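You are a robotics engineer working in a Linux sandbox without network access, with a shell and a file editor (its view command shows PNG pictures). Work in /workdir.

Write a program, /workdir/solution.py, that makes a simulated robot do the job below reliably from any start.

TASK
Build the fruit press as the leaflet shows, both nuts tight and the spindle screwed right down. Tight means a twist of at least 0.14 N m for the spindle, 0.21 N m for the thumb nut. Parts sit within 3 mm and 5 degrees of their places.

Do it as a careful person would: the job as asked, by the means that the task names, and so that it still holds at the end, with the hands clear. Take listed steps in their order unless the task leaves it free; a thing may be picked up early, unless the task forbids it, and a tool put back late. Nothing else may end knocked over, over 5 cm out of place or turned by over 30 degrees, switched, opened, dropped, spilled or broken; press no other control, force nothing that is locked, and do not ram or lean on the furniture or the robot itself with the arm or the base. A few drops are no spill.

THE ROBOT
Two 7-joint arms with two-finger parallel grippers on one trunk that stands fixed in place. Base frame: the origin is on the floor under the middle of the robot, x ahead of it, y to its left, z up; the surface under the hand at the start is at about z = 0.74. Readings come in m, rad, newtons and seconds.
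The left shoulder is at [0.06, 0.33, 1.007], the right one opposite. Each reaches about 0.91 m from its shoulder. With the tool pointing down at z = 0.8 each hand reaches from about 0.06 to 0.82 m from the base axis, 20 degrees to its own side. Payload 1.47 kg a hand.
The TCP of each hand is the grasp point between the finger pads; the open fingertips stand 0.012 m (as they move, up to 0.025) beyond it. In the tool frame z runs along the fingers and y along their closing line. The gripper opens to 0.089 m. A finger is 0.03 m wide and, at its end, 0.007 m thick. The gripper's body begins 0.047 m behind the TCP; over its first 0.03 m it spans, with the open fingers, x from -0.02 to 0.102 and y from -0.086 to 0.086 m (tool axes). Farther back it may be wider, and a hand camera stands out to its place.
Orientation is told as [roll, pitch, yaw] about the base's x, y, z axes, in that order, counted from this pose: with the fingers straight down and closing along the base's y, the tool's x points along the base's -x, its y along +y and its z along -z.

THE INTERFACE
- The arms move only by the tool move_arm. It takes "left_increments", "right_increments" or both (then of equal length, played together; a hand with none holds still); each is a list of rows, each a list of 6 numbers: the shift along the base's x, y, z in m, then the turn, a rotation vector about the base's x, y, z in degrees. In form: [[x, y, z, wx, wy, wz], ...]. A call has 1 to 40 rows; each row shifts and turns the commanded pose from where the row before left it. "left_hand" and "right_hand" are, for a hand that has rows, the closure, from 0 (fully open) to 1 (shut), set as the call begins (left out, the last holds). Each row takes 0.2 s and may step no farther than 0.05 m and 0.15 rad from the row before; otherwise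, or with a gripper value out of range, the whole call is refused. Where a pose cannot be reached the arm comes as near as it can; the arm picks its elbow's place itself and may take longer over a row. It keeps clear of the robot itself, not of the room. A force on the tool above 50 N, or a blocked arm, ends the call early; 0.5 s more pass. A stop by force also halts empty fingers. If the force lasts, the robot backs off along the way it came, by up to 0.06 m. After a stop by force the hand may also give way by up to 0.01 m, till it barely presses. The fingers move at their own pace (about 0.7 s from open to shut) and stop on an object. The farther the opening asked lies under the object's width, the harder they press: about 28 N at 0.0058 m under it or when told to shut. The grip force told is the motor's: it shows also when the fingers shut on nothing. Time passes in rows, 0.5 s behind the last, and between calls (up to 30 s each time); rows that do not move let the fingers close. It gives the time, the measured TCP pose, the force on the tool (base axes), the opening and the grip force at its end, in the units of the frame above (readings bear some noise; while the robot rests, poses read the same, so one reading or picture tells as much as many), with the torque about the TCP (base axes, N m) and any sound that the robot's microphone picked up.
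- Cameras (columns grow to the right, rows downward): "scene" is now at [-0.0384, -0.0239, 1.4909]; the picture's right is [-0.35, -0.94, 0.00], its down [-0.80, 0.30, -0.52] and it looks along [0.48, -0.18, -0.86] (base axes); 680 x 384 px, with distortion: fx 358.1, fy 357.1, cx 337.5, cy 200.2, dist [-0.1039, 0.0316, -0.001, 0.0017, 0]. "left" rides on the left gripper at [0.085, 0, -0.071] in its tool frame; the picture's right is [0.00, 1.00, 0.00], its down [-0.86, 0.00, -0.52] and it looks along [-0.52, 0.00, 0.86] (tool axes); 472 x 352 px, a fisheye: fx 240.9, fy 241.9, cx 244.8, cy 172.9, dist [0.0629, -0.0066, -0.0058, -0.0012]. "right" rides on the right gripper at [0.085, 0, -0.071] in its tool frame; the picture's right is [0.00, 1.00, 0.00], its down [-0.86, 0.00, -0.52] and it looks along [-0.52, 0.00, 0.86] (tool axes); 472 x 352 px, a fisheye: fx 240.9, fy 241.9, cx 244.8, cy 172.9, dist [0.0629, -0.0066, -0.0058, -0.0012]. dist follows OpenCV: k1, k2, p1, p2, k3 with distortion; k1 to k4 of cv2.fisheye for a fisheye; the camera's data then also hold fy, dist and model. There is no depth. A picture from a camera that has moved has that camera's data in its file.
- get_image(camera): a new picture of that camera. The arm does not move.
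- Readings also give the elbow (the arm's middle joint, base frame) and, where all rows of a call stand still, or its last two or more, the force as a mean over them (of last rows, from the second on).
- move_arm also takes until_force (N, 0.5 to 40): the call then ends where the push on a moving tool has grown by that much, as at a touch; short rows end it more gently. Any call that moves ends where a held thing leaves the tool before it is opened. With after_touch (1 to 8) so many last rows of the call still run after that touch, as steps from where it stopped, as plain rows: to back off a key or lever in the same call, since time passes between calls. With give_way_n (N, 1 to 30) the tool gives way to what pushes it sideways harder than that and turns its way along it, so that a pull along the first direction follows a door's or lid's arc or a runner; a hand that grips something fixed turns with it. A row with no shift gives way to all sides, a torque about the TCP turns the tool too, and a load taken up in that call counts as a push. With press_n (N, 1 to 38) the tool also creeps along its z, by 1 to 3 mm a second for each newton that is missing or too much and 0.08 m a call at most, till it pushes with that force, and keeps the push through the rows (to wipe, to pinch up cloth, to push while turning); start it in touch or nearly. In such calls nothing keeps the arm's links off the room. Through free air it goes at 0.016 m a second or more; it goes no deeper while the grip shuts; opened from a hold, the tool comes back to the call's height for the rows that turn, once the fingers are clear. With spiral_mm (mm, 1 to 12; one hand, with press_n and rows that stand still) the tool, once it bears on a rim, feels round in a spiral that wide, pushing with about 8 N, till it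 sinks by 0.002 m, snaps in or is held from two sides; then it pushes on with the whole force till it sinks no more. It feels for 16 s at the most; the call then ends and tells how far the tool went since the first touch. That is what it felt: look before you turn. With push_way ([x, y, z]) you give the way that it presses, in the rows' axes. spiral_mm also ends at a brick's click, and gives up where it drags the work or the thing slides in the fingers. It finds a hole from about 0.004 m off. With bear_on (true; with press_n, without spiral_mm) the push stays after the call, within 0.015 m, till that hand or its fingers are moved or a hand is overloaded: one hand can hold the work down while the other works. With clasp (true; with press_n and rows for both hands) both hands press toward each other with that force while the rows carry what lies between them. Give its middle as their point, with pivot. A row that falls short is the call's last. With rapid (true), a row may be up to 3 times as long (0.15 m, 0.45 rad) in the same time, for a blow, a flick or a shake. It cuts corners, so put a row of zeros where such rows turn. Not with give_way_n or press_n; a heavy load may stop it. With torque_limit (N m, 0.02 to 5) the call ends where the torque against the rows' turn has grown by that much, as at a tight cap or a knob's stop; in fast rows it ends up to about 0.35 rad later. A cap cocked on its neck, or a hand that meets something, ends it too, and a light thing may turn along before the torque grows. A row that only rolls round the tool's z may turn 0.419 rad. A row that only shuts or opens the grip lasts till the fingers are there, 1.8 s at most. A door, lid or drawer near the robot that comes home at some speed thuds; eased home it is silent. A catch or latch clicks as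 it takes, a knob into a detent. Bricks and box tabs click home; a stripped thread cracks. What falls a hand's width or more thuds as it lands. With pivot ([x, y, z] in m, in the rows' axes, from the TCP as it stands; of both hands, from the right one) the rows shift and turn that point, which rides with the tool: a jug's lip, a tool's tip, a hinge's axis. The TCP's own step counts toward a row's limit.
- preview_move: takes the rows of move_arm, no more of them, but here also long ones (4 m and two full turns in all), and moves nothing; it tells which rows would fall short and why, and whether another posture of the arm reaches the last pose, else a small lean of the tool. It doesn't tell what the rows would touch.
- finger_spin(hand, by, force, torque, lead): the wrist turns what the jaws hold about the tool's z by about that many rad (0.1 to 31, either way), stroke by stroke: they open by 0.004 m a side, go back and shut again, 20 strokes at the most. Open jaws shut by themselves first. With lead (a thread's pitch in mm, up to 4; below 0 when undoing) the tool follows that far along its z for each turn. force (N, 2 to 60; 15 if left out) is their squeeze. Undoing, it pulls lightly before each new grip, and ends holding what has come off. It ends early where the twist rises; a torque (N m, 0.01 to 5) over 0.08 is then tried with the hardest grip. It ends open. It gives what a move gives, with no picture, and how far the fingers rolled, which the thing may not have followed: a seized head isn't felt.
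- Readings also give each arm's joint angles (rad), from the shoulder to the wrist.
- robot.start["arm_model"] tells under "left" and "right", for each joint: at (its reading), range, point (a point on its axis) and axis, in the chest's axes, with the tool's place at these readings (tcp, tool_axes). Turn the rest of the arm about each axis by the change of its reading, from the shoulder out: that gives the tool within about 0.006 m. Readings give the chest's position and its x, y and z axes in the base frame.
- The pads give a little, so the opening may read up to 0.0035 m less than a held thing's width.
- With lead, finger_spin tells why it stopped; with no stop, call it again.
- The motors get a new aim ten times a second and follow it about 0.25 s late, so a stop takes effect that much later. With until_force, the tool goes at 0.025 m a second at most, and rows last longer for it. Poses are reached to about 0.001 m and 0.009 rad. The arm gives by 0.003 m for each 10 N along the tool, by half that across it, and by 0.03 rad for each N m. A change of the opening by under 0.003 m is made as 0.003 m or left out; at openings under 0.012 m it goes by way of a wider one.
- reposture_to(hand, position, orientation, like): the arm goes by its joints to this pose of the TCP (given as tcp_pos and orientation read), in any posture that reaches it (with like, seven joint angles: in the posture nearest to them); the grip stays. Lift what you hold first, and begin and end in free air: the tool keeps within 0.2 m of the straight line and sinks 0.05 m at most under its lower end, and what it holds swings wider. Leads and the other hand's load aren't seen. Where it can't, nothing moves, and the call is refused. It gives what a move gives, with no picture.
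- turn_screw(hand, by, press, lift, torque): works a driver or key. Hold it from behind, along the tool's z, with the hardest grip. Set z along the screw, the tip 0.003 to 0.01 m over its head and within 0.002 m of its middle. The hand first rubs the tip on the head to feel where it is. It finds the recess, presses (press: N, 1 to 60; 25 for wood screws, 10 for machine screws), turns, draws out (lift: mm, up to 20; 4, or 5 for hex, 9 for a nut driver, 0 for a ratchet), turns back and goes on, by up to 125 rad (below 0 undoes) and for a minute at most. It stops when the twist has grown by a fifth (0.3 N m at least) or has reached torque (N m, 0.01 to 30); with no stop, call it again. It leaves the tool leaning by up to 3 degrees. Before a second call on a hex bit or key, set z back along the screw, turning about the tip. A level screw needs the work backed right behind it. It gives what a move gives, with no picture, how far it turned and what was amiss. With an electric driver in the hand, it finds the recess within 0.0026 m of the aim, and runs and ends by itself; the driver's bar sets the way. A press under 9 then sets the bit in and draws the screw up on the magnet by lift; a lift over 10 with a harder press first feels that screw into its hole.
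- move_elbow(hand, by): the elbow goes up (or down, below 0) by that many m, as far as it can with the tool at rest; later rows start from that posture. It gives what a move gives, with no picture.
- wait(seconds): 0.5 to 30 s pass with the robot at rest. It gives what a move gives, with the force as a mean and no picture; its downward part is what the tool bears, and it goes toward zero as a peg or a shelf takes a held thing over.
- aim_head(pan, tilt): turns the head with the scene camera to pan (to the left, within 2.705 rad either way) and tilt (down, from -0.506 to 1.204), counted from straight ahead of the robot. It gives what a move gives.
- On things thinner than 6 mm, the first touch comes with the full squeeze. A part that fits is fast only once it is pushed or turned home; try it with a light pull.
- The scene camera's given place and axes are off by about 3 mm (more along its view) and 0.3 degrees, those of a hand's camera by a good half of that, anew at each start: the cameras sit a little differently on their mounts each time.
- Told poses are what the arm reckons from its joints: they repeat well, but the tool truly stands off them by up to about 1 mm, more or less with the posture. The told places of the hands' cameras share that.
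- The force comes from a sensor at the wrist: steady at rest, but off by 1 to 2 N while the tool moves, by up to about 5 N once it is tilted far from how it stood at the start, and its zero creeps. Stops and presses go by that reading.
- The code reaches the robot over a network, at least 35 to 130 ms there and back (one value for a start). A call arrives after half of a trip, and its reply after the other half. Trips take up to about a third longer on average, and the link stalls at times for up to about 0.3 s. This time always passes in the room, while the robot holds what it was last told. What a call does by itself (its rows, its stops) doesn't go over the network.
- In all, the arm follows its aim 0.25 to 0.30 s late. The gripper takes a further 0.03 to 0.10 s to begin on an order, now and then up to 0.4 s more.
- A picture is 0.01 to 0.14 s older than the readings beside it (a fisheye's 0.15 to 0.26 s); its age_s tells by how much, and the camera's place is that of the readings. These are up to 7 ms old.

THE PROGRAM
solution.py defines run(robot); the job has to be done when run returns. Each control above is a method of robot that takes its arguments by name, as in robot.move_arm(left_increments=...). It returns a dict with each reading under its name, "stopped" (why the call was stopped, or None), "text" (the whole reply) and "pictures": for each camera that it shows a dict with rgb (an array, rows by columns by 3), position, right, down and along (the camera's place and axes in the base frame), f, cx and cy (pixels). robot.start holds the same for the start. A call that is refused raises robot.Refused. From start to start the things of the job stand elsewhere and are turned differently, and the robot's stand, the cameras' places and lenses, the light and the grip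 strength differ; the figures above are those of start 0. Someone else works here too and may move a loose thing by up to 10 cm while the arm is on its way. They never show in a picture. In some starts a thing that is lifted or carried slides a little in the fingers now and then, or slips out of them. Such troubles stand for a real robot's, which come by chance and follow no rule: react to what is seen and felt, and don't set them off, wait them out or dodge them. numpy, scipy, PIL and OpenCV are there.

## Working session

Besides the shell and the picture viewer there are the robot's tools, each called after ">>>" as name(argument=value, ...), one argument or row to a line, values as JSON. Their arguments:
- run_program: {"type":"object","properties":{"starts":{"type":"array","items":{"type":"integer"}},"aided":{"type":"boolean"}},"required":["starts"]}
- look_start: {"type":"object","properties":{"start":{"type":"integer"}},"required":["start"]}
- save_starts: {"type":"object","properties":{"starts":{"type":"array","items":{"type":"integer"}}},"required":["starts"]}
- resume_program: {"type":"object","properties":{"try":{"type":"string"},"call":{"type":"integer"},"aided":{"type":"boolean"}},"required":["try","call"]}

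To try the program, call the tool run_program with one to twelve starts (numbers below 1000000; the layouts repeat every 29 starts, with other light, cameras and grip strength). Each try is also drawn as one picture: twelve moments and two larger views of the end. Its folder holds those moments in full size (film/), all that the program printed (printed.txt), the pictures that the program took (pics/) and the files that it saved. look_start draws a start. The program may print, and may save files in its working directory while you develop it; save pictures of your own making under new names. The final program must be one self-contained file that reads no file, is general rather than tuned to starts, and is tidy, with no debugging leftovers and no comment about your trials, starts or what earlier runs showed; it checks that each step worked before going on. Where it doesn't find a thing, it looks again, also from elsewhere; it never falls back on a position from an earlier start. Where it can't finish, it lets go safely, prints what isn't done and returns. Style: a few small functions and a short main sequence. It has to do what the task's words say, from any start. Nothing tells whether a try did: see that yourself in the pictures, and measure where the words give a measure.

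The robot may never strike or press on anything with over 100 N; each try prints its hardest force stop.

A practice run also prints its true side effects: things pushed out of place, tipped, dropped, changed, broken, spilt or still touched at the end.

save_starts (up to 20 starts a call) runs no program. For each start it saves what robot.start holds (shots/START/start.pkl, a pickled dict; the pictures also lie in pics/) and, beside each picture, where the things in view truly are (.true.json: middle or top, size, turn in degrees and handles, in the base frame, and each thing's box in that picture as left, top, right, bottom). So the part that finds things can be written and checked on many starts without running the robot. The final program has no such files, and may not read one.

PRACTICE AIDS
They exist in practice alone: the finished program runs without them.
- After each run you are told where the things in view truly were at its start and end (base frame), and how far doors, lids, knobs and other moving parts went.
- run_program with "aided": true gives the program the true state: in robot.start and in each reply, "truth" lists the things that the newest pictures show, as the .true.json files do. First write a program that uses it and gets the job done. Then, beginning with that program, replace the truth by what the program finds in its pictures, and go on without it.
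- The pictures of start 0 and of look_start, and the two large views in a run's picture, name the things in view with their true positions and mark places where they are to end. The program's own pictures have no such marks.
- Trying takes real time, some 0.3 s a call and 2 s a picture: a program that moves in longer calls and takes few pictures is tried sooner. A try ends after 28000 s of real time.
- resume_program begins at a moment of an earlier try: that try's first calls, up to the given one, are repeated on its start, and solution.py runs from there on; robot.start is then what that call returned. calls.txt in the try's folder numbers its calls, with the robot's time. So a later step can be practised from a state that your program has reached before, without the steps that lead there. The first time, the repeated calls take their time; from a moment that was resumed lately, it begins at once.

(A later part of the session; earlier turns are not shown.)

```bash
cd /workdir; cat src/look.py src/steps.py src/main.py
```

```text
# ---------------------------------------------------------------- looking about

STATIONS = (0.36, 45), (0.60, 42), (0.56, 8), (0.56, -26), (0.34, -38), (0.30, 2)


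def rise(bench, hand, load=None, height=0.0):
    """The poses that take a hand straight up, above everything and to a height."""
    foot = hand.pose
    heights = np.linspace(0, max(bench.sky(foot, load)[2, 3], height) - foot[2, 3], 5)[1:]
    return [shifted(foot, z=z) for z in heights if z > MM]


def travel(bench, hand, pose, load=None, opening=None):
    """Up, across above everything, and down to a pose."""
    if hand is not bench.busy:
        park(bench)
    height = max(bench.sky(end, load)[2, 3] for end in (hand.pose, pose))
    if not load and (hand is not bench.busy or hand.contorted()):
        height += 0.05
        hand.move(*rise(bench, hand, height=height))
        hand.reposture(hand.within_reach(shifted(pose, z=height - pose[2, 3])))
    bench.busy = hand
    down = [hand.within_reach(shifted(pose, z=z)) for z in np.linspace(height - pose[2, 3], 0, 4)]
    hand.move(*rise(bench, hand, load, height), *down, pace=1 if load else 1.5, opening=opening)


def park(bench):
    hand = bench.busy
    hand.move(*rise(bench, hand, height=bench.sky(hand.pose)[2, 3] + 0.05))
    hand.reposture(aimed((0.24, hand.sign * 0.68, 1.1), hand.sign * 60))


def look_at(bench, hand, target, turn=0, lean=-18):
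    """A view of a point from above everything."""
    tool = aimed((0, 0, 0), bearing_of(target - hand.shoulder) + turn, lean)
    sight, camera = apply(tool, (-0.31, 0, 0.95)), apply(tool, (0.085, 0, -0.071))
    height = bench.sky(tool)[2, 3] + 0.01
    at = target - camera + sight * (height + camera[2] - target[2]) / sight[2]
    travel(bench, hand, hand.within_reach(frame(at) @ tool), opening=FULL_OPENING)
    return hand.look()


def look_around(bench, hand, target):
    return [look_at(bench, hand, target, turn, lean) for turn, lean in ((0, -25), (-80, 0), (80, 0))]


def sweep(bench, turn=0):
    hand, views = bench.right, []
    for radius, heading in STATIONS:
        pose = aimed(hand.shoulder * (1, 1, 0) + around(radius, heading, 1.07), heading + turn, -18)
        travel(bench, hand, pose, opening=FULL_OPENING)
        views.append(hand.look())
    return views


def calibrate(bench, hand):
    """Learn how the hand's camera truly sits, from views of the base."""
    base = bench.base
    views = [look_at(bench, hand, apply(base.pose, (0, 0, 0.05)), turn, lean)
             for turn, lean in ((0, -18), (-85, -10), (-85, -35), (0, 10), (85, -35), (85, -10))]
    pose = base.pose
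    for _ in range(2):
        mount, guess = views[0].mount, pose
        values, match = adjust(views, BASE, lambda view, v: (nudged(guess, v, guess), view.told @ nudged(mount, v[6:], np.eye(4))),
                               (5, 5, 2, 0, 0, 2, 2, 2, 2, 0.3, 0.3, 0.3), bench.bodies(base), np.zeros(12), (6, 4, 3, 2, 1.5, 1.5))
        pose, hand.mount = nudged(guess, values, guess), nudged(mount, values[6:], np.eye(4))
        for view in views:
            view.mount = hand.mount
    log("calibrated", hand.side, match, hand.mount[:3, 3] / MM, turn_of(hand.mount), pose[:3, 3], turn_of(pose))
    return pose


def refit(bench, thing, views, pose, spread):
    """Fit a resting thing from a guess of its pose, with a spread along and about the robot's axes."""
    shape, others = bench.looks(thing)
    return fit(views, shape, pose, others, spread, inverse(pose) @ frame((pose @ thing.middle)[:3, 3]), reaches=(6, 4, 3, 2, 1.5, 1.5))


def sightings(bench, thing, views, low, high):
    """Where a thing seems to be within an area, as (score, pose) pairs, the likeliest first."""
    (shape, others), found = bench.looks(thing), []
    for rest in thing.rests:
        upright = rest is UPRIGHT
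        extent = np.abs(apply(rest, shape.points)[:, :2]).max()
        yaws = [0] if upright and thing.period < 90 else np.arange(0, thing.period if upright else 360, np.degrees(5 * MM / extent))
        for score, guess in search(views, shape, thing.colour, rest, yaws, low, high, others, count=2):
            pose, match = refit(bench, thing, views, guess, (3, 3, 0, 0, 0, 3 * (len(yaws) > 1)) if upright else (3, 3, 2, 3, 3, 3))
            found.append((min(score, 1) + match, pose, score, match))
    found.sort(key=lambda sighting: -sighting[0])
    log("found", thing.name, *(f"{s:.2f}+{m:.2f} {(p @ thing.middle)[:3, 3] * 1000} t{180 - tilt_of(p):.0f}" for _, p, s, m in found[:2]))
    return [sighting[:2] for sighting in found]


def survey(bench):
    views = sweep(bench)
    bench.leaflet.pose = leaflet_foot(views, (0.45, -0.92), (1.3, 0.5))
    bench.base.pose = sightings(bench, bench.base, views, (0.25, -0.6), (0.75, 0.2))[0][1]
    bench.base.pose = calibrate(bench, bench.right)
    for view in views:
        view.mount = bench.right.mount
    for thing in bench.things[2:]:
        if thing not in bench.staves:
            bench.put(thing, sightings(bench, thing, views, *bench.area)[0][1])


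def locate(bench, thing, near):
    """Find a thing, first near a point and then anywhere on the table."""

    def hints():
        yield near
        for turn in (0, 70):
            yield from ((pose @ thing.middle)[:3, 3] for _, pose in sightings(bench, thing, sweep(bench, turn), *bench.area)[:3])

    for hint in hints():
        hand = bench.right
        reach = 0.12 + thing.shape.radius
        views = [look_at(bench, hand, hint)]
        score, pose = sightings(bench, thing, views, hint - reach, hint + reach)[0]
        if score < 1.3 or tilt_of(pose) < 179.9 or np.linalg.norm((pose[:3, 3] - hint)[:2]) > 0.03:
            views += look_around(bench, hand, pose[:3, 3] if score > 1 else hint)
            score, pose = sightings(bench, thing, views, hint - reach, hint + reach)[0]
        if score > 1:
            return bench.put(thing, pose)
    raise Trouble(f"the {thing.name} is nowhere to be seen")


# ---------------------------------------------------------------- picking and placing

PROBES = [(0, 0), (0, 0), *(around(2 * MM, angle)[:2] for angle in (0, 180, 90, 270))]


def hover(bench, plan):
    """Look at the thing from just above. Returns how it has shifted from where the plan expects it."""
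    hand, thing, planned = plan.hand, plan.thing, plan.thing.pose
    seen, lying = bench.rack if thing in bench.racked() else thing, tilt_of(planned) < 170
    views = [look_at(bench, hand, (planned @ thing.middle)[:3, 3])] if lying else []
    travel(bench, hand, backed(plan.pick, APPROACH), opening=plan.grip.wide)
    pose, match = refit(bench, seen, [*views, hand.look()], seen.pose, (2, 2, 1, 1, 1, 1.5) if lying else (3, 3, 0, 0, 0, 1.5 * (thing.period > 90)))
    log("hover", seen.name, match, (pose - seen.pose)[:3, 3] / MM, turn_of(pose @ inverse(seen.pose)))
    if match < 0.3:
        raise Trouble(f"the {seen.name} is not where it was")
    bench.put(seen, pose)
    return thing.pose @ inverse(planned)


def close_on(hand, tool, grip):
    """Feel the last way to a pose and close the fingers on what should be there."""
    hand.line_up(backed(tool, 28 * MM), tool[:3, 3])
    short = hand.creep(tool, 4)
    width = hand.grip(0) if short < 3 * MM else 0
    log("gripped", short / MM, width / MM, hand.read("contact_force"))
    if not -3 * MM < width - grip.width < 2 * MM:
        hand.grip(grip.wide)
        hand.move(backed(tool, APPROACH), pace=0.5)
        raise Trouble("the grip has failed")


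def take(bench, plan):
    """Grip a thing and lift it."""
    hand = plan.hand
    if hand.mount is None:
        calibrate(bench, hand)
    change = hover(bench, plan)
    close_on(hand, change @ plan.pick, plan.grip)
    hand.held, plan.thing.pose = plan.grip.pose, None
    hand.move(*(change @ pose for pose in plan.lift[:1] + plan.lift[3::3] + plan.lift[-1:]), pace=0.6)


def in_hand(hand, thing):
    """Measure how a thing sits in the fingers, from the edges that stay when the hand moves."""
    view, here = hand.look(), hand.pose
    for turn in (-40, 40):
        hand.move(shifted(here, *around(0.035, bearing_of(hand.shoulder - here[:3, 3]) + turn + 180 * (hand.wrist(here)[0] < 0.3))))
        view.images.append(hand.look().image)
    pads = frame(apply(hand.held, (0, 0, 0.015)), (0, 0, bearing_of(hand.held[:3, 1]) - 90))
    slips = [(0, 0, z, 0, pitch, 0) for z in (0, -2.5, -5) for pitch in (0, -2, 2, -4.5, 4.5, -8, 8)]
    pose, match = fit([view], thing.shape, here @ inverse(hand.held), (), (1, 0.5, 2, 1, 2, 1), pads, slips)
    change = hand.held @ inverse(here) @ pose
    log("in hand", thing.name, match, "foot", change[:3, 3] / MM, turn_of(change), true_gap(hand, thing, pose, here))
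    if match > 0.4:
        hand.held = inverse(pose) @ here
    return match > 0.4


def lower(hand, home, depth, point):
    """Lower the held thing through the mouth of its seat till it bears. Tells whether it got home."""
    hand.line_up(shifted(home, z=depth + 4 * MM), point + (0, 0, depth + 4 * MM))
    hand.creep(shifted(home, z=depth - 8 * MM), 3, 1.5 * MM)
    log("mouth", (hand.pose - home)[:3, 3] / MM - (0, 0, depth / MM), hand.read("contact_force"))
    if 0 < depth < 8 * MM:
        hand.feel_in()
        log("felt", (hand.pose - home)[:3, 3] / MM, hand.read("contact_force"), hand.latest["stopped"], extras(hand.latest))
        return (hand.pose - home)[2, 3] < 1.5 * MM
    if depth and (hand.pose - home)[2, 3] < depth - 5 * MM:
        hand.creep(shifted(home, z=-4 * MM), 8, 3 * MM)
    log("touch", (hand.pose - home)[:3, 3] / MM, hand.read("contact_force"), hand.read("grip_width") / MM)
    return (hand.pose - home)[2, 3] < 5 * MM


def enter(bench, plan):
    """Bring the held thing into its seat."""
    hand, thing, anchor, depth = plan.hand, plan.thing, plan.seat.anchor, plan.seat.depth
    for probe in PROBES:
        travel(bench, hand, bench.sky(plan.goal @ hand.held, (thing, hand.held)), (thing, hand.held))
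        if not in_hand(hand, thing):
            continue
        above, place = shifted(plan.goal @ hand.held, z=depth + 9 * MM), plan.goal
        travel(bench, hand, shifted(above, z=15 * MM), (thing, hand.held))
        if hand.creep(above, 4) > 4 * MM:
            continue
        if anchor is not bench.table:
            shape, others = bench.looks(anchor)
            seen, match = fit([hand.look()], shape, anchor.pose, [*others, (thing.shape, hand.pose @ inverse(hand.held))], (2, 2, 0.5, 0, 0, 0.3))
            log("anchor", match, (seen - anchor.pose)[:3, 3] / MM, turn_of(seen @ inverse(anchor.pose)))
            place = seen @ plan.place @ frame((*probe, 0))
        if lower(hand, place @ hand.held, depth, place[:3, 3]):
            return
    raise Trouble(f"the {thing.name} does not go in")


def let_go(bench, plan):
    hand = plan.hand
    hand.held = None
    hand.grip(plan.grip.loose)
    hand.move(backed(hand.pose, 0.04) if plan.thing is bench.spindle else shifted(hand.pose, z=0.04), pace=0.6)


def put(bench, plan):
    """Bring the held thing home, let go and see that it sits there."""
    hand, thing = plan.hand, plan.thing
    enter(bench, plan)
    let_go(bench, plan)
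    thing.pose = plan.goal
    pose, match = fit([hand.look()], thing.shape, thing.pose, bench.bodies(thing), (1.5, 1.5, 3, 1, 1, 1), thing.middle)
    log("placed", match, (pose - thing.pose)[:3, 3] / MM, turn_of(pose @ inverse(thing.pose)))


def recover(bench, plan):
    """After a mishap: put down what is still held, and find the thing again."""
    hand, thing = plan.hand, plan.thing
    if hand.held is not None and hand.read("grip_width") > plan.grip.width / 2:
        spot = frame(bench.free_spots(thing)[0]) @ yawed(bearing_of(plan.goal[:3, 0])) @ hand.held
        travel(bench, hand, bench.sky(spot, (thing, hand.held)), (thing, hand.held))
        hand.creep(shifted(spot, z=-3 * MM), 6)
        let_go(bench, plan)
    near = hand.pose[:3, 3] * (1, 1, 0) + (0, 0, TABLE_Z) if thing.pose is None else thing.pose[:3, 3]
    hand.held = None
    if thing in bench.racked():
        locate(bench, bench.rack, bench.rack.pose[:3, 3])
    else:
        locate(bench, thing, near)


def install(bench, things, seat):
    """Bring one of the things into a seat. Returns which."""
    bench.mishaps = []
    for _ in range(8):
        plan = choose(bench, things, seat) or detour(bench, things, seat)
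        if plan is None:
            raise Trouble(f"there is no way to grip the {things[0].name}")
        log("PLAN", plan.thing.name, plan.seat.anchor.name, plan.place[:3, 3] / MM, desc(plan))
        try:
            take(bench, plan)
            put(bench, plan)
        except Trouble as trouble:
            print(f"{plan.thing.name}: {trouble}")
            bench.mishaps += [plan.hand, plan.grip]
            recover(bench, plan)
            continue
        if plan.seat is seat:
            return plan.thing
    raise Trouble(f"the {things[0].name} could not be put in its place")


# ---------------------------------------------------------------- screwing

def tighten(bench, thing, grip, pitch, stroke, torque):
    """Screw a nut or the spindle down from above until it is tight."""
    hand = bench.right
    pose, match = fit(look_around(bench, hand, (thing.pose @ thing.middle)[:3, 3]), thing.shape, thing.pose, bench.bodies(thing),
                      (1, 1, 2, 0, 0, 5 * (thing.period > 90)), thing.middle)
    log("sits", match, (pose - thing.pose)[:3, 3] / MM, turn_of(pose @ inverse(thing.pose)))
    thing.pose = pose
    LIMIT = 4 if stroke else 14
    for _ in range(LIMIT):
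        tool = min((thing.pose @ twin @ grip.pose for twin in thing.twins), key=lambda pose: abs(hand.wrist(pose)[1] - 55))
        if np.linalg.norm((tool - hand.pose)[:2, 3]) > 5 * MM or hand.contorted():
            travel(bench, hand, backed(tool, 28 * MM), opening=grip.wide)
        close_on(hand, tool, grip)
        by = stroke or np.radians(hand.wrist(tool)[1] + 125)
        reply = hand.call("finger_spin", hand=hand.side, by=by, lead=pitch / MM, torque=torque, force=20)
        rolled = reply["fingers rolled"]
        thing.pose = thing.pose @ frame((0, 0, -pitch * rolled / (2 * np.pi)), (0, 0, -np.degrees(rolled)))
        log("spun", by, hand.wrist(hand.pose)[1], (thing.pose[2, 3] - TABLE_Z) / MM, (hand.pose @ inverse(grip.pose))[2, 3] / MM - 740, reply["stopped"], extras(reply))
        hand.move(backed(hand.pose, 28 * MM), opening=grip.wide)
        pose, match = fit([hand.look()], thing.shape, thing.pose, bench.bodies(thing), (0.3, 0.3, 3, 0, 0, 8 * (thing.period > 90)), thing.middle)
        log("now", match, (pose - thing.pose)[:3, 3] / MM, turn_of(pose @ inverse(thing.pose)))
        thing.pose = shifted(thing.pose, z=(pose - thing.pose)[2, 3])
        if reply["stopped"]:
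            return
    return
    raise Trouble(f"the {thing.name} does not get tight")


# ---------------------------------------------------------------- the job

def on_base(bench, z, depth, at=(0, 0), yaws=(0,)):
    return Seat(bench.base, [frame(np.multiply((*at, z), MM), (0, 0, yaw)) for yaw in yaws], depth * MM)


def mount(bench, thing, seat):
    locate(bench, thing, thing.pose[:3, 3])
    install(bench, [thing], seat)
    save(bench, thing.name.replace(" ", "_"))


def mount_staves(bench):
    """The slots by the posts take a stave held by its edges, so two end staves are freed first."""
    loose = list(bench.staves)
    locate(bench, bench.rack, bench.rack.pose[:3, 3])
    for angle in (0, 30, 90, 270, 60, 330, 300, 120, 150, 180, 210, 240):
        choice = loose if angle > 30 else [stave for stave in loose if bench.staves.index(stave) in (2, 3, 8, 9)]
        loose.remove(install(bench, choice, on_base(bench, 34, 16, around(55, angle)[:2], [angle + 90])))
    save(bench, "staves")


def mount_nut(bench, nut, side):
    mount(bench, nut, on_base(bench, 209, 5, (0, side * 100)))
    tighten(bench, nut, NUT_GRIPS[3], 1.5 * MM, 30, 0.3)


def mount_spindle(bench):
    mount(bench, bench.spindle, on_base(bench, 196, 4, yaws=range(0, 180, 20)))
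    tighten(bench, bench.spindle, SPINDLE_GRIPS[0], 4 * MM, None, 0.21)


def run(robot):
    bench = Bench(robot)
    survey(bench)
    save(bench, "survey")
    mount(bench, bench.plate, on_base(bench, 34, 16))
    mount(bench, bench.block, on_base(bench, 48, 28))
    mount_staves(bench)
    mount(bench, bench.black_hoop, on_base(bench, 50, 94))
    mount(bench, bench.red_hoop, on_base(bench, 126, 18))
    mount(bench, bench.bar, on_base(bench, 184, 30, yaws=[90]))
    mount_nut(bench, bench.nuts[0], -1)
    mount_nut(bench, bench.nuts[1], 1)
    mount_spindle(bench)
    park(bench)
```

```bash
cd /workdir; cat src/vision.py src/search.py; cat dev/hooks.py dev/tail.py dev/build.sh dev/lg.sh dev/m_end.py dev/ed.py dev/off.py dev/fits.py
```

```text
# ---------------------------------------------------------------- pictures

def table_grid(low, high, step):
    xs, ys = np.meshgrid(np.arange(low[0], high[0], step), np.arange(low[1], high[1], step), indexing="ij")
    return np.stack([xs, ys, 0 * xs + TABLE_Z], -1)


class View:
    """A picture with its camera. `blockers` are the (shape, pose) pairs that ride in front of it."""

    def __init__(self, picture, mount, blockers):
        self.lens, self.mount, self.blockers = picture, mount, blockers
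        self.told = frame(picture["position"])
        axes = np.array([picture[name] for name in ("right", "down", "along")]).T
        self.told[:3, :3] = Rotation.from_matrix(axes).as_matrix()
        self.image = cv2.GaussianBlur(picture["rgb"].astype(np.float32), (0, 0), 0.6)
        self.images = [self.image]
        red, green, blue = np.moveaxis(np.log(self.image + 6), -1, 0)
        self.tones = np.stack([red - green, blue - green, green], -1)
        pixels = self.project(table_grid((0.25, -0.75), (0.85, 0.4), 0.01))
        self.tones -= np.median(self.sample(pixels, self.tones)[self.sample(pixels, self.clear()) > 0.5], 0)

    @property
    def pose(self):
        return self.told @ self.mount

    def project(self, points, camera=None):
        x, y, z = np.moveaxis(apply(inverse(self.pose if camera is None else camera), points), -1, 0)
        radius = np.hypot(x, y) + 1e-9
        angle = np.minimum(np.arctan2(radius, z), 1.3)
        scale = angle * np.polyval([*self.lens["dist"][::-1], 1], angle ** 2) / radius
        return np.stack([self.lens["cx"] + self.lens["f"] * x * scale, self.lens["cy"] + self.lens["fy"] * y * scale], -1)

    def inside(self, pixels, margin=6):
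        return np.all((pixels > margin) & (pixels < np.subtract(self.image.shape[1::-1], margin)), -1)

    def sample(self, pixels, image):
        return cv2.remap(image, pixels.astype(np.float32), None, cv2.INTER_LINEAR, borderMode=cv2.BORDER_CONSTANT)

    def clear(self, others=()):
        """A mask of the pixels that show neither the hand nor one of the other bodies."""
        mask = np.pad(np.ones(np.subtract(self.image.shape[:2], 8), np.float32), 4)
        for shape, pose in [*self.blockers, *others]:
            for solid in [solid for solid in shape.solids if solid.distance(apply(inverse(pose), [self.pose[:3, 3]])) > 0.03]:
                pixels = self.project(apply(pose, solid.edges(np.ones(3), 5 * MM)[0]))
                if not solid.hole and self.inside(pixels).any():
                    cv2.fillConvexPoly(mask, cv2.convexHull(np.int32(pixels[self.inside(pixels, -40)] + 0.5)), 0)
        return cv2.erode(mask, np.ones((3, 3)))

    def outline(self, shape, pose, others, step):
        """The edge points of a shape that this picture should show, in the shape's own frame."""
        eye = self.pose[:3, 3]
        points, ways = shape.edges(apply(inverse(pose), eye), step)
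        keep = self.inside(self.project(apply(pose, points)))
        keep[keep] = ~hidden(eye, apply(pose, points[keep]), [(shape, pose), *self.blockers, *others])
        return points[keep], ways[keep]

    def nearest_edges(self, pixels, normals, reach):
        """For each pixel, how far along its normal an edge lies in all images, and how clear it is."""
        offsets = np.arange(-reach - 1, reach + 1.1, 0.5)
        line = pixels[:, None] + offsets[:, None] * normals[:, None]
        along = normals[:, None, ::-1] * (1, -1)
        profile = np.mean([[self.sample(line + side * along, image) for image in self.images] for side in (-1.2, 0, 1.2)], 0)
        slopes = np.linalg.norm(profile[:, :, 2:] - profile[:, :, :-2], axis=-1) / (profile.mean((2, 3))[..., None] + 30)
        slope = 1 / np.mean(1 / (slopes + 1e-4), 0)
        before, here, after = slope[:, :-2], slope[:, 1:-1], slope[:, 2:]
        peaks = np.where((here >= before) & (here > after), here, 0)
        best = np.argmax(np.sqrt(peaks) * np.exp(-(offsets[2:-2] / reach) ** 2), axis=1)
        before, here, after, peak = (a[np.arange(len(best)), best] for a in (before, here, after, peaks))
        between = np.clip(0.25 * (before - after) / np.minimum(before - 2 * here + after, -1e-6), -0.25, 0.25)
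        return offsets[2:-2][best] + between, np.clip((peak - 0.02) / 0.06, 0, 1)


def adjust(views, shape, model, spread, others, start, reaches):
    """Find the values for which model(view, values), a pose and a camera, lays a shape's edges on
    those in the pictures. Returns them and how well the edges that fix them show, from 0 to 1."""
    values, step = np.array(start, float), np.linalg.norm(shape.high - shape.low) / 70
    outlines = [(view, *view.outline(shape, model(view, values)[0], others, step)) for view in views]
    outlines = [outline for outline in outlines if len(outline[1]) > 5]
    if not outlines:
        return values, 0.0

    def pixels_of(view, points, change=0):
        pose, camera = model(view, values + change)
        return view.project(apply(pose, points), camera)

    for reach in reaches:
        rows = []
        for view, points, ways in outlines:
            pixels = pixels_of(view, points)
            normals = (pixels_of(view, points + ways * step) - pixels)[:, ::-1] * (1, -1)
            spacing = np.linalg.norm(normals, axis=1, keepdims=True) + 1e-9
            normals /= spacing
            slopes = [((pixels_of(view, points, change / 100) - pixels) * normals).sum(1) * 100 for change in np.diag(spread)]
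            rows.append(np.column_stack([*view.nearest_edges(pixels, normals, reach), np.minimum(spacing, 2), *slopes]))
        gaps, clarity, share, slopes = np.split(np.vstack(rows), [1, 2, 3], axis=1)
        change, so_far, prior = np.zeros((len(spread), 1)), (values / np.maximum(spread, 1e-9))[:, None], np.eye(len(spread))
        for _ in range(6):
            weighted = slopes * share * clarity / (1 + ((gaps - slopes @ change) / (0.3 * reach)) ** 2)
            change = np.linalg.solve(weighted.T @ slopes + prior, weighted.T @ gaps - so_far)
        values = values + change[:, 0] * spread
    leverage = (share * slopes @ np.linalg.inv(slopes.T @ (share * slopes) + prior) * slopes).sum(1, keepdims=True)
    return values, float(np.average(clarity * np.exp(-(gaps - slopes @ change) ** 2), weights=leverage))


def nudged(pose, values, pivot):
    """A pose shifted (mm) and turned (degrees) in the axes of a pivot."""
    return pivot @ frame(values[:3] * MM, values[3:6]) @ inverse(pivot) @ pose


def fit(views, shape, pose, others, spread, pivot=np.eye(4), starts=((0,) * 6,), reaches=(4, 3, 2, 1.5, 1.5)):
    """The pose near the given one that matches the pictures best, and how well it does. `spread` tells how
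    far it may be off along and about the axes of the pivot, a frame within the shape."""
    pivot = pose @ pivot
    tries = [adjust(views, shape, lambda view, v: (nudged(pose, v, pivot), view.pose), spread, others, start, reaches)
             for start in starts]
    values, match = max(tries, key=lambda found: found[1] + 0.06 * (found is tries[0]))
    return nudged(pose, values, pivot), match


def top_view(views, masks, grid, colour):
    """Likeness to a colour and the edges' doubled direction on a level grid, over all views."""
    (low, high), likeness, edges, total = np.reshape(colour, (-1, 1, 1, 3, 2)).transpose(4, 0, 1, 2, 3), 0, 0, 0.02
    for view, mask in zip(views, masks):
        pixels, way = view.project(grid), view.pose[:3, 3] - grid
        weight = view.sample(pixels, mask) * (0.1 * way[..., 2] / np.linalg.norm(way, axis=-1) ** 3) ** 1.5
        tones = view.sample(pixels, view.tones)
        down, across = np.gradient(tones * (1.5, 1.5, 1), axis=(0, 1))
        square = ((down + 1j * across) ** 2).sum(-1)
        likeness += weight * np.clip(np.minimum(tones - low, high - tones) / (0.06, 0.08, 0.2) + 0.5, 0, 1).prod(-1).max(0)
        edges += weight * square / (np.abs(square) + 0.05 ** 2)
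        total += weight
    return likeness / total, edges / total


def stencils(shape, rest, step):
    """For each level of a shape seen from above: its height, where its colour and its edges lie."""
    sky = np.array([0, 0, 99.0])
    points, ways = shape.edges(apply(inverse(rest), sky), step / 2)
    points, ways = apply(rest, points), ways @ rest[:3, :3].T
    lifted = apply(inverse(rest), points[:, None] + np.outer(np.arange(3, 40, 3) * MM, (0, 0, 1)))
    top = (np.abs(ways[:, 2]) < 0.5) & (shape.distance(lifted)[:, 0] > 0.15 * MM) & (shape.distance(lifted).min(1) > 0)
    points, ways = points[top], ways[top]
    span = int(np.hypot(*points[:, :2].T).max() / step) + 6
    patch = table_grid((-span * step,) * 2, ((span + 0.5) * step,) * 2, step) * (1, 1, 0)
    levels, found = np.round(points[:, 2] / (7 * MM)), []
    for level in [level for level in set(levels) if np.mean(levels == level) > 0.05]:
        here, height = levels == level, points[levels == level, 2].mean()
        below, above = (shape.distance(apply(inverse(rest), patch + (0, 0, height + z))) for z in (-MM, 12 * MM))
        edges = np.zeros(below.shape, complex)
        np.add.at(edges, tuple((points[here, :2] / step + span).round().astype(int).T), -(ways[here] @ (1, -1j, 0)) ** 2)
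        inner, outer = (below < 0) & (above > 0), (below > 3 * MM) & (below < 9 * MM)
        found.append((height, here.mean() * (inner / max(1, inner.sum()) - outer / outer.sum()), edges / len(points)))
    return found


def search(views, shape, colour, rest, yaws, low, high, others=(), count=3, step=2 * MM):
    """The poses on the table where a shape's colour and edges show best, with their scores."""
    grid, masks = table_grid(low, high, step), [view.clear([body for body in others if body[0] is not HOLDER]) for view in views]
    scores = np.zeros((len(yaws), *grid.shape[:2]), np.float32)
    for height, paint, rim in stencils(shape, rest, step):
        likeness, edges = top_view(views, masks, grid + (0, 0, height), colour)
        for score, yaw in zip(scores, yaws):
            turn = cv2.getRotationMatrix2D((len(rim) // 2,) * 2, float(yaw), 1)
            turned = rim * np.exp(-2j * np.radians(yaw))
            for layer, kernel in ((likeness, paint / 2), (edges.real, turned.real), (edges.imag, -turned.imag)):
                kernel = cv2.warpAffine(np.float32(kernel), turn, kernel.shape)
                score += cv2.filter2D(np.float32(layer), -1, kernel, borderType=cv2.BORDER_CONSTANT)
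    best, turn, found = scores.max(0), scores.argmax(0), []
    for _ in range(count):
        at = np.unravel_index(best.argmax(), best.shape)
        found.append((float(best[at]), frame(grid[at], (0, 0, yaws[turn[at]])) @ rest))
        best[np.linalg.norm(grid - grid[at], axis=-1) < 0.02] = -1
    return found


def leaflet_foot(views, low, high, step=4 * MM):
    """The middle of the edge that the leaflet stands on, facing away from the robot."""
    grid = table_grid(low, high, step)
    paper = top_view(views, [view.clear() for view in views], grid, PAPER)[0] > 0.5
    blobs = cv2.findContours(np.uint8(paper), cv2.RETR_EXTERNAL, cv2.CHAIN_APPROX_NONE)[0]
    corners = cv2.approxPolyDP(cv2.convexHull(max(blobs, key=cv2.contourArea)), 3, True)[:, 0]
    corners = grid[corners[:, 1], corners[:, 0]]
    sides = [(a, b) for a, b in zip(corners, np.roll(corners, 1, 0)) if abs(a[1] - b[1]) > 0.15]
    a, b = sorted(min(sides, key=lambda side: side[0][0] + side[1][0]), key=lambda corner: corner[1])
    return frame((a + b) / 2, (0, 0, bearing_of(b - a) - 90))


import pickle, sys, time, traceback, os
np.set_printoptions(precision=2, suppress=True, linewidth=200)
DEV = dict(n=0, views=0, clock=0, fits=[])
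def print(*a, flush=False):
    with open('log.txt', 'a') as f: f.write(' '.join(map(str, a)) + '\n')
def log(*a):
    def f(x):
        if isinstance(x, (float, np.floating)): return '%.2f' % x
        if isinstance(x, np.ndarray) and x.size == 3 and 0.5 < abs(x[2]) < 1.3 and 0.1 < x[0] < 1.2 and abs(x[2]-0.9)<0.3 and abs(x[1])<1 and a[0] in ('found','calibrated'): return str((x*1000).round(1))
        return str(x)
    print('%4d %5.0fs' % (DEV['n'], DEV['clock']), *map(f, a), flush=True)
def desc(p):
    g=p.grip.pose; tip=apply(g,(0,0,finger_reach(p.grip.width)))*1000
    lean=np.degrees(np.arcsin(-g[2,0]))
    return '%s x%.0f z%.0f lean%.0f c%.1f tw%.0f/%.0f st%.2f'%(p.hand.side[0],tip[0],tip[2]-15*abs(g[2,0]),lean,p.grip.cost,p.hand.wrist(p.pick)[1],p.hand.wrist(p.goal@g)[1],p.hand.wrist(p.pick)[0])
_call = Hand.call
def call(self, control, **k):
    DEV['n'] += 1
    r = _call(self, control, **k)
    DEV['clock'] = r.get('clock', DEV['clock'])
    with open('trace.txt', 'a') as f:
        s = self.side
        kk = {a: (len(b) if a.endswith('increments') else b) for a, b in k.items() if a not in ('like',)}
        f.write(f"{DEV['n']} {DEV['clock']:.1f} {control} {kk} -> {r.get(s+'_tcp_pos')} F{r.get(s+'_contact_force')} M{r.get(s+'_moment')} w{r.get(s+'_grip_width')} q{r.get(s+'_joint angles')} {r.get('stopped') or ''} {[(a,b) for a,b in r.items() if not a.startswith(('left_','right_','chest','head','clock','text','pictures','stopped','truth'))]}\n")
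    return r
Hand.call = call
_look = Hand.look
def look(self):
    v = _look(self); v.n = DEV['n']; v.tool = self.pose
    os.makedirs('v', exist_ok=True)
    pickle.dump(dict(pic=v.lens, mount=v.mount, tool=self.pose, width=float(self.read('grip_width'))), open(f'v/{v.n}.pkl', 'wb'))
    return v
Hand.look = look
SHAPES = {id(v): k for k, v in list(globals().items()) if isinstance(v, Shape)}
_fit = fit
def fit(views, shape, pose, others=(), *a, **k):
    out = _fit(views, shape, pose, others, *a, **k)
    with open('fits.pkl', 'ab') as f:
        pickle.dump(dict(views=[v.n for v in views], mount=views[0].mount, nimg=len(views[0].images), shape=SHAPES.get(id(shape),'RACK'), guess=pose, pose=out[0], match=out[1], a=a, k=k,
                         others=[(SHAPES.get(id(s)), p) for s, p in others if id(s) in SHAPES]), f)
    return out
def save(bench, tag, **extra):
    pickle.dump(dict(poses=[t.pose for t in bench.things], mounts=[h.mount for h in bench.hands], busy=bench.busy.side, n=DEV['n'], **extra), open(f'state_{tag}.pkl', 'wb'))
    log('SAVED', tag)
def restore(bench, path):
    s = pickle.load(open('/workdir/runs/' + path, 'rb'))
    for t, p in zip(bench.things, s['poses']): t.pose = p
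    for h, m in zip(bench.hands, s['mounts']): h.mount = m
    bench.busy = getattr(bench, s['busy']); DEV['n'] = s['n']
    return s
def extras(r): return [l for l in r['text'].split('\n') if not l.startswith(('left_','chest','head','clock','right_el','right_joint a','right_tcp','right_ori','right_mean','right_grip','right_cont','right joints'))]


def true_gap(hand, thing, pose, here):
    mid = (hand.pose @ inverse(here) @ pose @ thing.middle)[:3, 3]
    t = [t for t in hand.latest.get('truth') or [] if thing.name.split()[-1] in t['name']]
    if not t: return ''
    t = min(t, key=lambda t: np.linalg.norm(t['centre'] - mid))
    return 'TRUE %s tilt %s/%.1f' % (pose[:3, :3].T @ (t['centre'] - mid) * 1000, t.get('tilt'), 180 - tilt_of(pose))


_run = run
def run(robot):
    try: _run(robot)
    except BaseException as e:
        print(traceback.format_exc()); sys.stdout.write('CRASH %r\n' % e)
cd /workdir; cat src/geometry.py src/parts.py src/vision.py src/search.py src/hand.py src/plan.py src/look.py src/steps.py dev/hooks.py ${1:-src/main.py} dev/tail.py > solution.py; python -c "import ast;ast.parse(open('solution.py').read())"
#!/bin/sh
# lg.sh run from-pattern [max]
sed -n "/$2/,/Traceback/p" /workdir/runs/$1/log.txt | sed -E "s/ +/ /g; s/\['right_moment[^]]*\]',//; s/stopped in row . \((right|left) hand\)://; s/; the commanded pose is now the measured one//g; s/'stopped: .*//; s/\[ /[/g; s/ \]/]/g" | cut -c1-${4:-150} | head -${3:-60}; tail -2 /workdir/runs/$1/log.txt | cut -c1-150


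def run(robot):
    bench = Bench(robot)
    survey(bench)
    save(bench, "survey")
    mount(bench, bench.plate, on_base(bench, 34, 16))
    mount(bench, bench.block, on_base(bench, 48, 28))
    mount(bench, bench.bar, on_base(bench, 184, 30, yaws=[90]))
    mount_nut(bench, bench.nuts[0], -1)
    mount_nut(bench, bench.nuts[1], 1)
    mount_spindle(bench)
    look_around(bench, bench.right, bench.spindle.pose[:3, 3])
    park(bench)
def sub(p,a,b):
    p='/workdir/src/'+p if '/' not in p else p
    s=open(p).read(); assert s.count(a)==1,(p,a,s.count(a)); open(p,'w').write(s.replace(a,b))
def between(p,a,b,new):
    p='/workdir/src/'+p if '/' not in p else p
    s=open(p).read(); i=s.index(a); j=s.index(b,i) if b else len(s); open(p,'w').write(s[:i]+new+s[j:])
import sys; sys.path.insert(0,'/workdir')
import solution as S
from solution import *
import builtins, glob
print=builtins.print
S.print=lambda *a,**k: builtins.print(*a)
class R: start={}
def bench_of(path):
    b=Bench(R); restore(b,path); return b
def sim(b,things,seat,verbose=True):
    out=[]
    for _ in range(3):
        t=time.time(); p=choose(b,things,seat) or detour(b,things,seat)
        if p is None: return None,out+['NONE']
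        out.append(desc(p)+' w%.0f'%(p.grip.width*1000)+(' ->%s %s'%(p.seat.anchor.name,p.goal[:2,3]) if p.seat is not seat else '')+' %.1fs'%(time.time()-t)); p.thing.pose=p.goal; b.busy=p.hand
        if p.seat is seat: return p.thing,out
        things=[p.thing]
def whole(b,only=None):
    def one(things,seat,tag):
        th,out=sim(b,things,seat)
        if th is None: things[0].pose=seat.anchor.pose@seat.places[0]
        if only is None or len(out)>1 or th is None or things[0].name in only: print('  ',things[0].name,tag,' || '.join(out))
        return th or things[0]
    one([b.plate],on_base(b,34,16),''); one([b.block],on_base(b,48,28),'')
    loose=list(b.staves)
    for a in (0, 30, 90, 270, 60, 330, 300, 120, 150, 180, 210, 240):
        ch=loose if a>30 else [s for s in loose if b.staves.index(s) in (2,3,8,9)]
        loose.remove(one(ch,on_base(b,34,16,around(55,a)[:2],[a+90]),a))
    one([b.black_hoop],on_base(b,50,94),''); one([b.red_hoop],on_base(b,126,18),''); one([b.bar],on_base(b,184,30,yaws=[90]),'')
    one([b.nuts[0]],on_base(b,209,5,(0,-100)),''); one([b.nuts[1]],on_base(b,209,5,(0,100)),'')
    one([b.spindle],on_base(b,196,4,yaws=range(0,180,20)),'')
if __name__=='__main__':
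    for r in sys.argv[2:]:
        print(r); whole(bench_of(r+'/state_survey.pkl'),None if sys.argv[1]=='all' else sys.argv[1].split(','))
"""usage: fits.py run cols size sel...   sel = view numbers (all fits of that view) ; rN = raw view"""
import sys; sys.path.insert(0,'/workdir/dev')
from common import *
def rundir(r): return sorted(glob.glob(f'/workdir/runs/{r}*'))[0]
def getview(run,n,mount=None):
    d=pickle.load(open(f'{rundir(run)}/v/{n}.pkl','rb')); v=View(d['pic'],d['mount'] if mount is None else mount,[(gripper(round(d['width'],3)),d['tool'])]); v.tool=d['tool']; v.n=n; v.width=d['width']; return v
def fits(run):
    out=[]
    with open(f'{rundir(run)}/fits.pkl','rb') as f:
        while True:
            try: out.append(pickle.load(f))
            except EOFError: return out
def others(f): return [(globals()[s],p) for s,p in f['others']]
if __name__=='__main__':
    run,cols,size=sys.argv[1],int(sys.argv[2]),int(sys.argv[3]); ims=[]; F=fits(run)
    for a in sys.argv[4:]:
        if a[0]=='r':
            a,_,box=a.partition(':'); box=list(map(int,box.split(','))) if box else None
            ims.append(draw(getview(run,int(a[1:])),[],size=size,name=a,box=box)); continue
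        for f in F:
            if f['views']==[int(a)]:
                ims.append(draw(getview(run,int(a),f['mount']),[(globals()[f['shape']],f['pose'])],others(f),size=size,name=f"{a} {f['shape']} {f['match']:.2f}",step=3*MM))
    mont(ims,cols)
```

```bash
cd /workdir; ls runs | tail -12; sh dev/lg.sh 022_start5 "PLAN spindle" 60 260; tail -20 runs/022_start5/log.txt | cut -c1-250; ls runs/022_start5
```

```text
019_start3
020_start3
020_start4
020_start5
020_start6
021_start1
022_start1
022_start3
022_start4
022_start5
022_start7
022_start8
 227 634s PLAN spindle table [613.89 -506.58 746.44] r x-33 z58 lean0 c5.0 tw-8/16 st0.15
 231 647s hover spindle 0.69 [0.03 -0.65 0.01] [-0.63 -0.87 -0.08]
 236 653s gripped 0.70 13.50 [0.1 -0.3 0.3]
 243 662s in hand spindle 0.61 foot [0.27 -2.51 0.08] [-0.52 0.31 -1.04] 
 248 669s mouth [0.82 -0.22 0.09] [-0.3 -0.7 0.4]
 248 669s touch [0.82 -0.22 0.09] [-0.3 -0.7 0.4] 13.50
 251 671s placed 0.62 [0.01 -1.05 0.89] [-1.35 -2.3 -0.23]
 251 671s PLAN spindle base [0. 0. 196.] r x0 z11 lean64 c3.0 tw-87/-69 st0.46
 255 679s hover spindle 0.66 [-0.59 0.61 -1.54] [-0.39 -1.16 0.42]
 259 684s gripped 1.08 13.50 [1.7 -0.4 2.9]
 266 695s in hand spindle 0.65 foot [-0.52 -0.52 -0.74] [-2.37 0.26 -0.33] 
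 269 699s anchor 0.79 [-0.84 -0.84 -0.] [0. 0. -0.02]
 274 704s mouth [0.69 1.14 0.29] [3.6 0.8 -5.1]
 275 719s felt [2.69 1.74 2.69] [0.2 -2.6 -0.4]  it sank and bears again, or is held from two sides  'the right tool went since the first touch: [0.0019, 0.0005, -0.0016]', 'stopped in row 2 (right hand): it sank and bears again, or is held from two sides']
 281 724s in hand spindle 0.69 foot [-0.39 1.22 -1.82] [-3.4 0.18 2.2] 
 284 728s anchor 0.81 [-0.38 -0.94 -0.35] [0. 0. -0.02]
 289 734s mouth [-0.57 1.74 0.97] [1.3 -1.6 -1.]
 290 751s felt [2.63 0.14 2.67] [-1. -2.8 3.5] None  'the right tool went since the first touch: [0.0031, -0.0015, -0.0021]']
spindle:  the force on the tool passed its limit at 53 N (the readings are from after the stop)
Traceback (most recent call last):
<run_path>.Trouble: stopped in row 3 (right hand): the force on the tool passed its limit at 55 N (the readings are from after the stop); the commande

    ~~~~~~~~~~~~~^^^^^^^
  File "solution.py", line 1144, in mount_spindle
    mount(bench, bench.spindle, on_base(bench, 196, 4, yaws=range(0, 180, 20)))
    ~~~~~^^^^^^^^^^^^^^^^^^^^^^^^^^^^^^^^^^^^^^^^^^^^^^^^^^^^^^^^^^^^^^^^^^^^^^
  File "solution.py", line 1124, in mount
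    install(bench, [thing], seat)
    ~~~~~~~^^^^^^^^^^^^^^^^^^^^^^
  File "solution.py", line 1079, in install
    recover(bench, plan)
    ~~~~~~~^^^^^^^^^^^^^
  File "solution.py", line 1054, in recover
    travel(bench, hand, bench.sky(spot, (thing, hand.held)), (thing, hand.held))
    ~~~~~~^^^^^^^^^^^^^^^^^^^^^^^^^^^^^^^^^^^^^^^^^^^^^^^^^^^^^^^^^^^^^^^^^^^^^^
  File "solution.py", line 835, in travel
    hand.move(*rise(bench, hand, load, height), *down, pace=1 if load else 1.5, opening=opening)
    ~~~~~~~~~^^^^^^^^^^^^^^^^^^^^^^^^^^^^^^^^^^^^^^^^^^^^^^^^^^^^^^^^^^^^^^^^^^^^^^^^^^^^^^^^^^^
  File "solution.py", line 499, in move
    raise Trouble(stopped)
<run_path>.Trouble: stopped in row 3 (right hand): the force on the tool passed its limit at 55 N (the readings are from after the stop); the commanded pose is now the measured one

calls.txt
film
film.png
fits.pkl
log.txt
pics
printed.txt
solution.py
state_block.pkl
state_crossbar.pkl
state_plate.pkl
state_survey.pkl
state_thumb_nut.pkl
trace.txt
v
```

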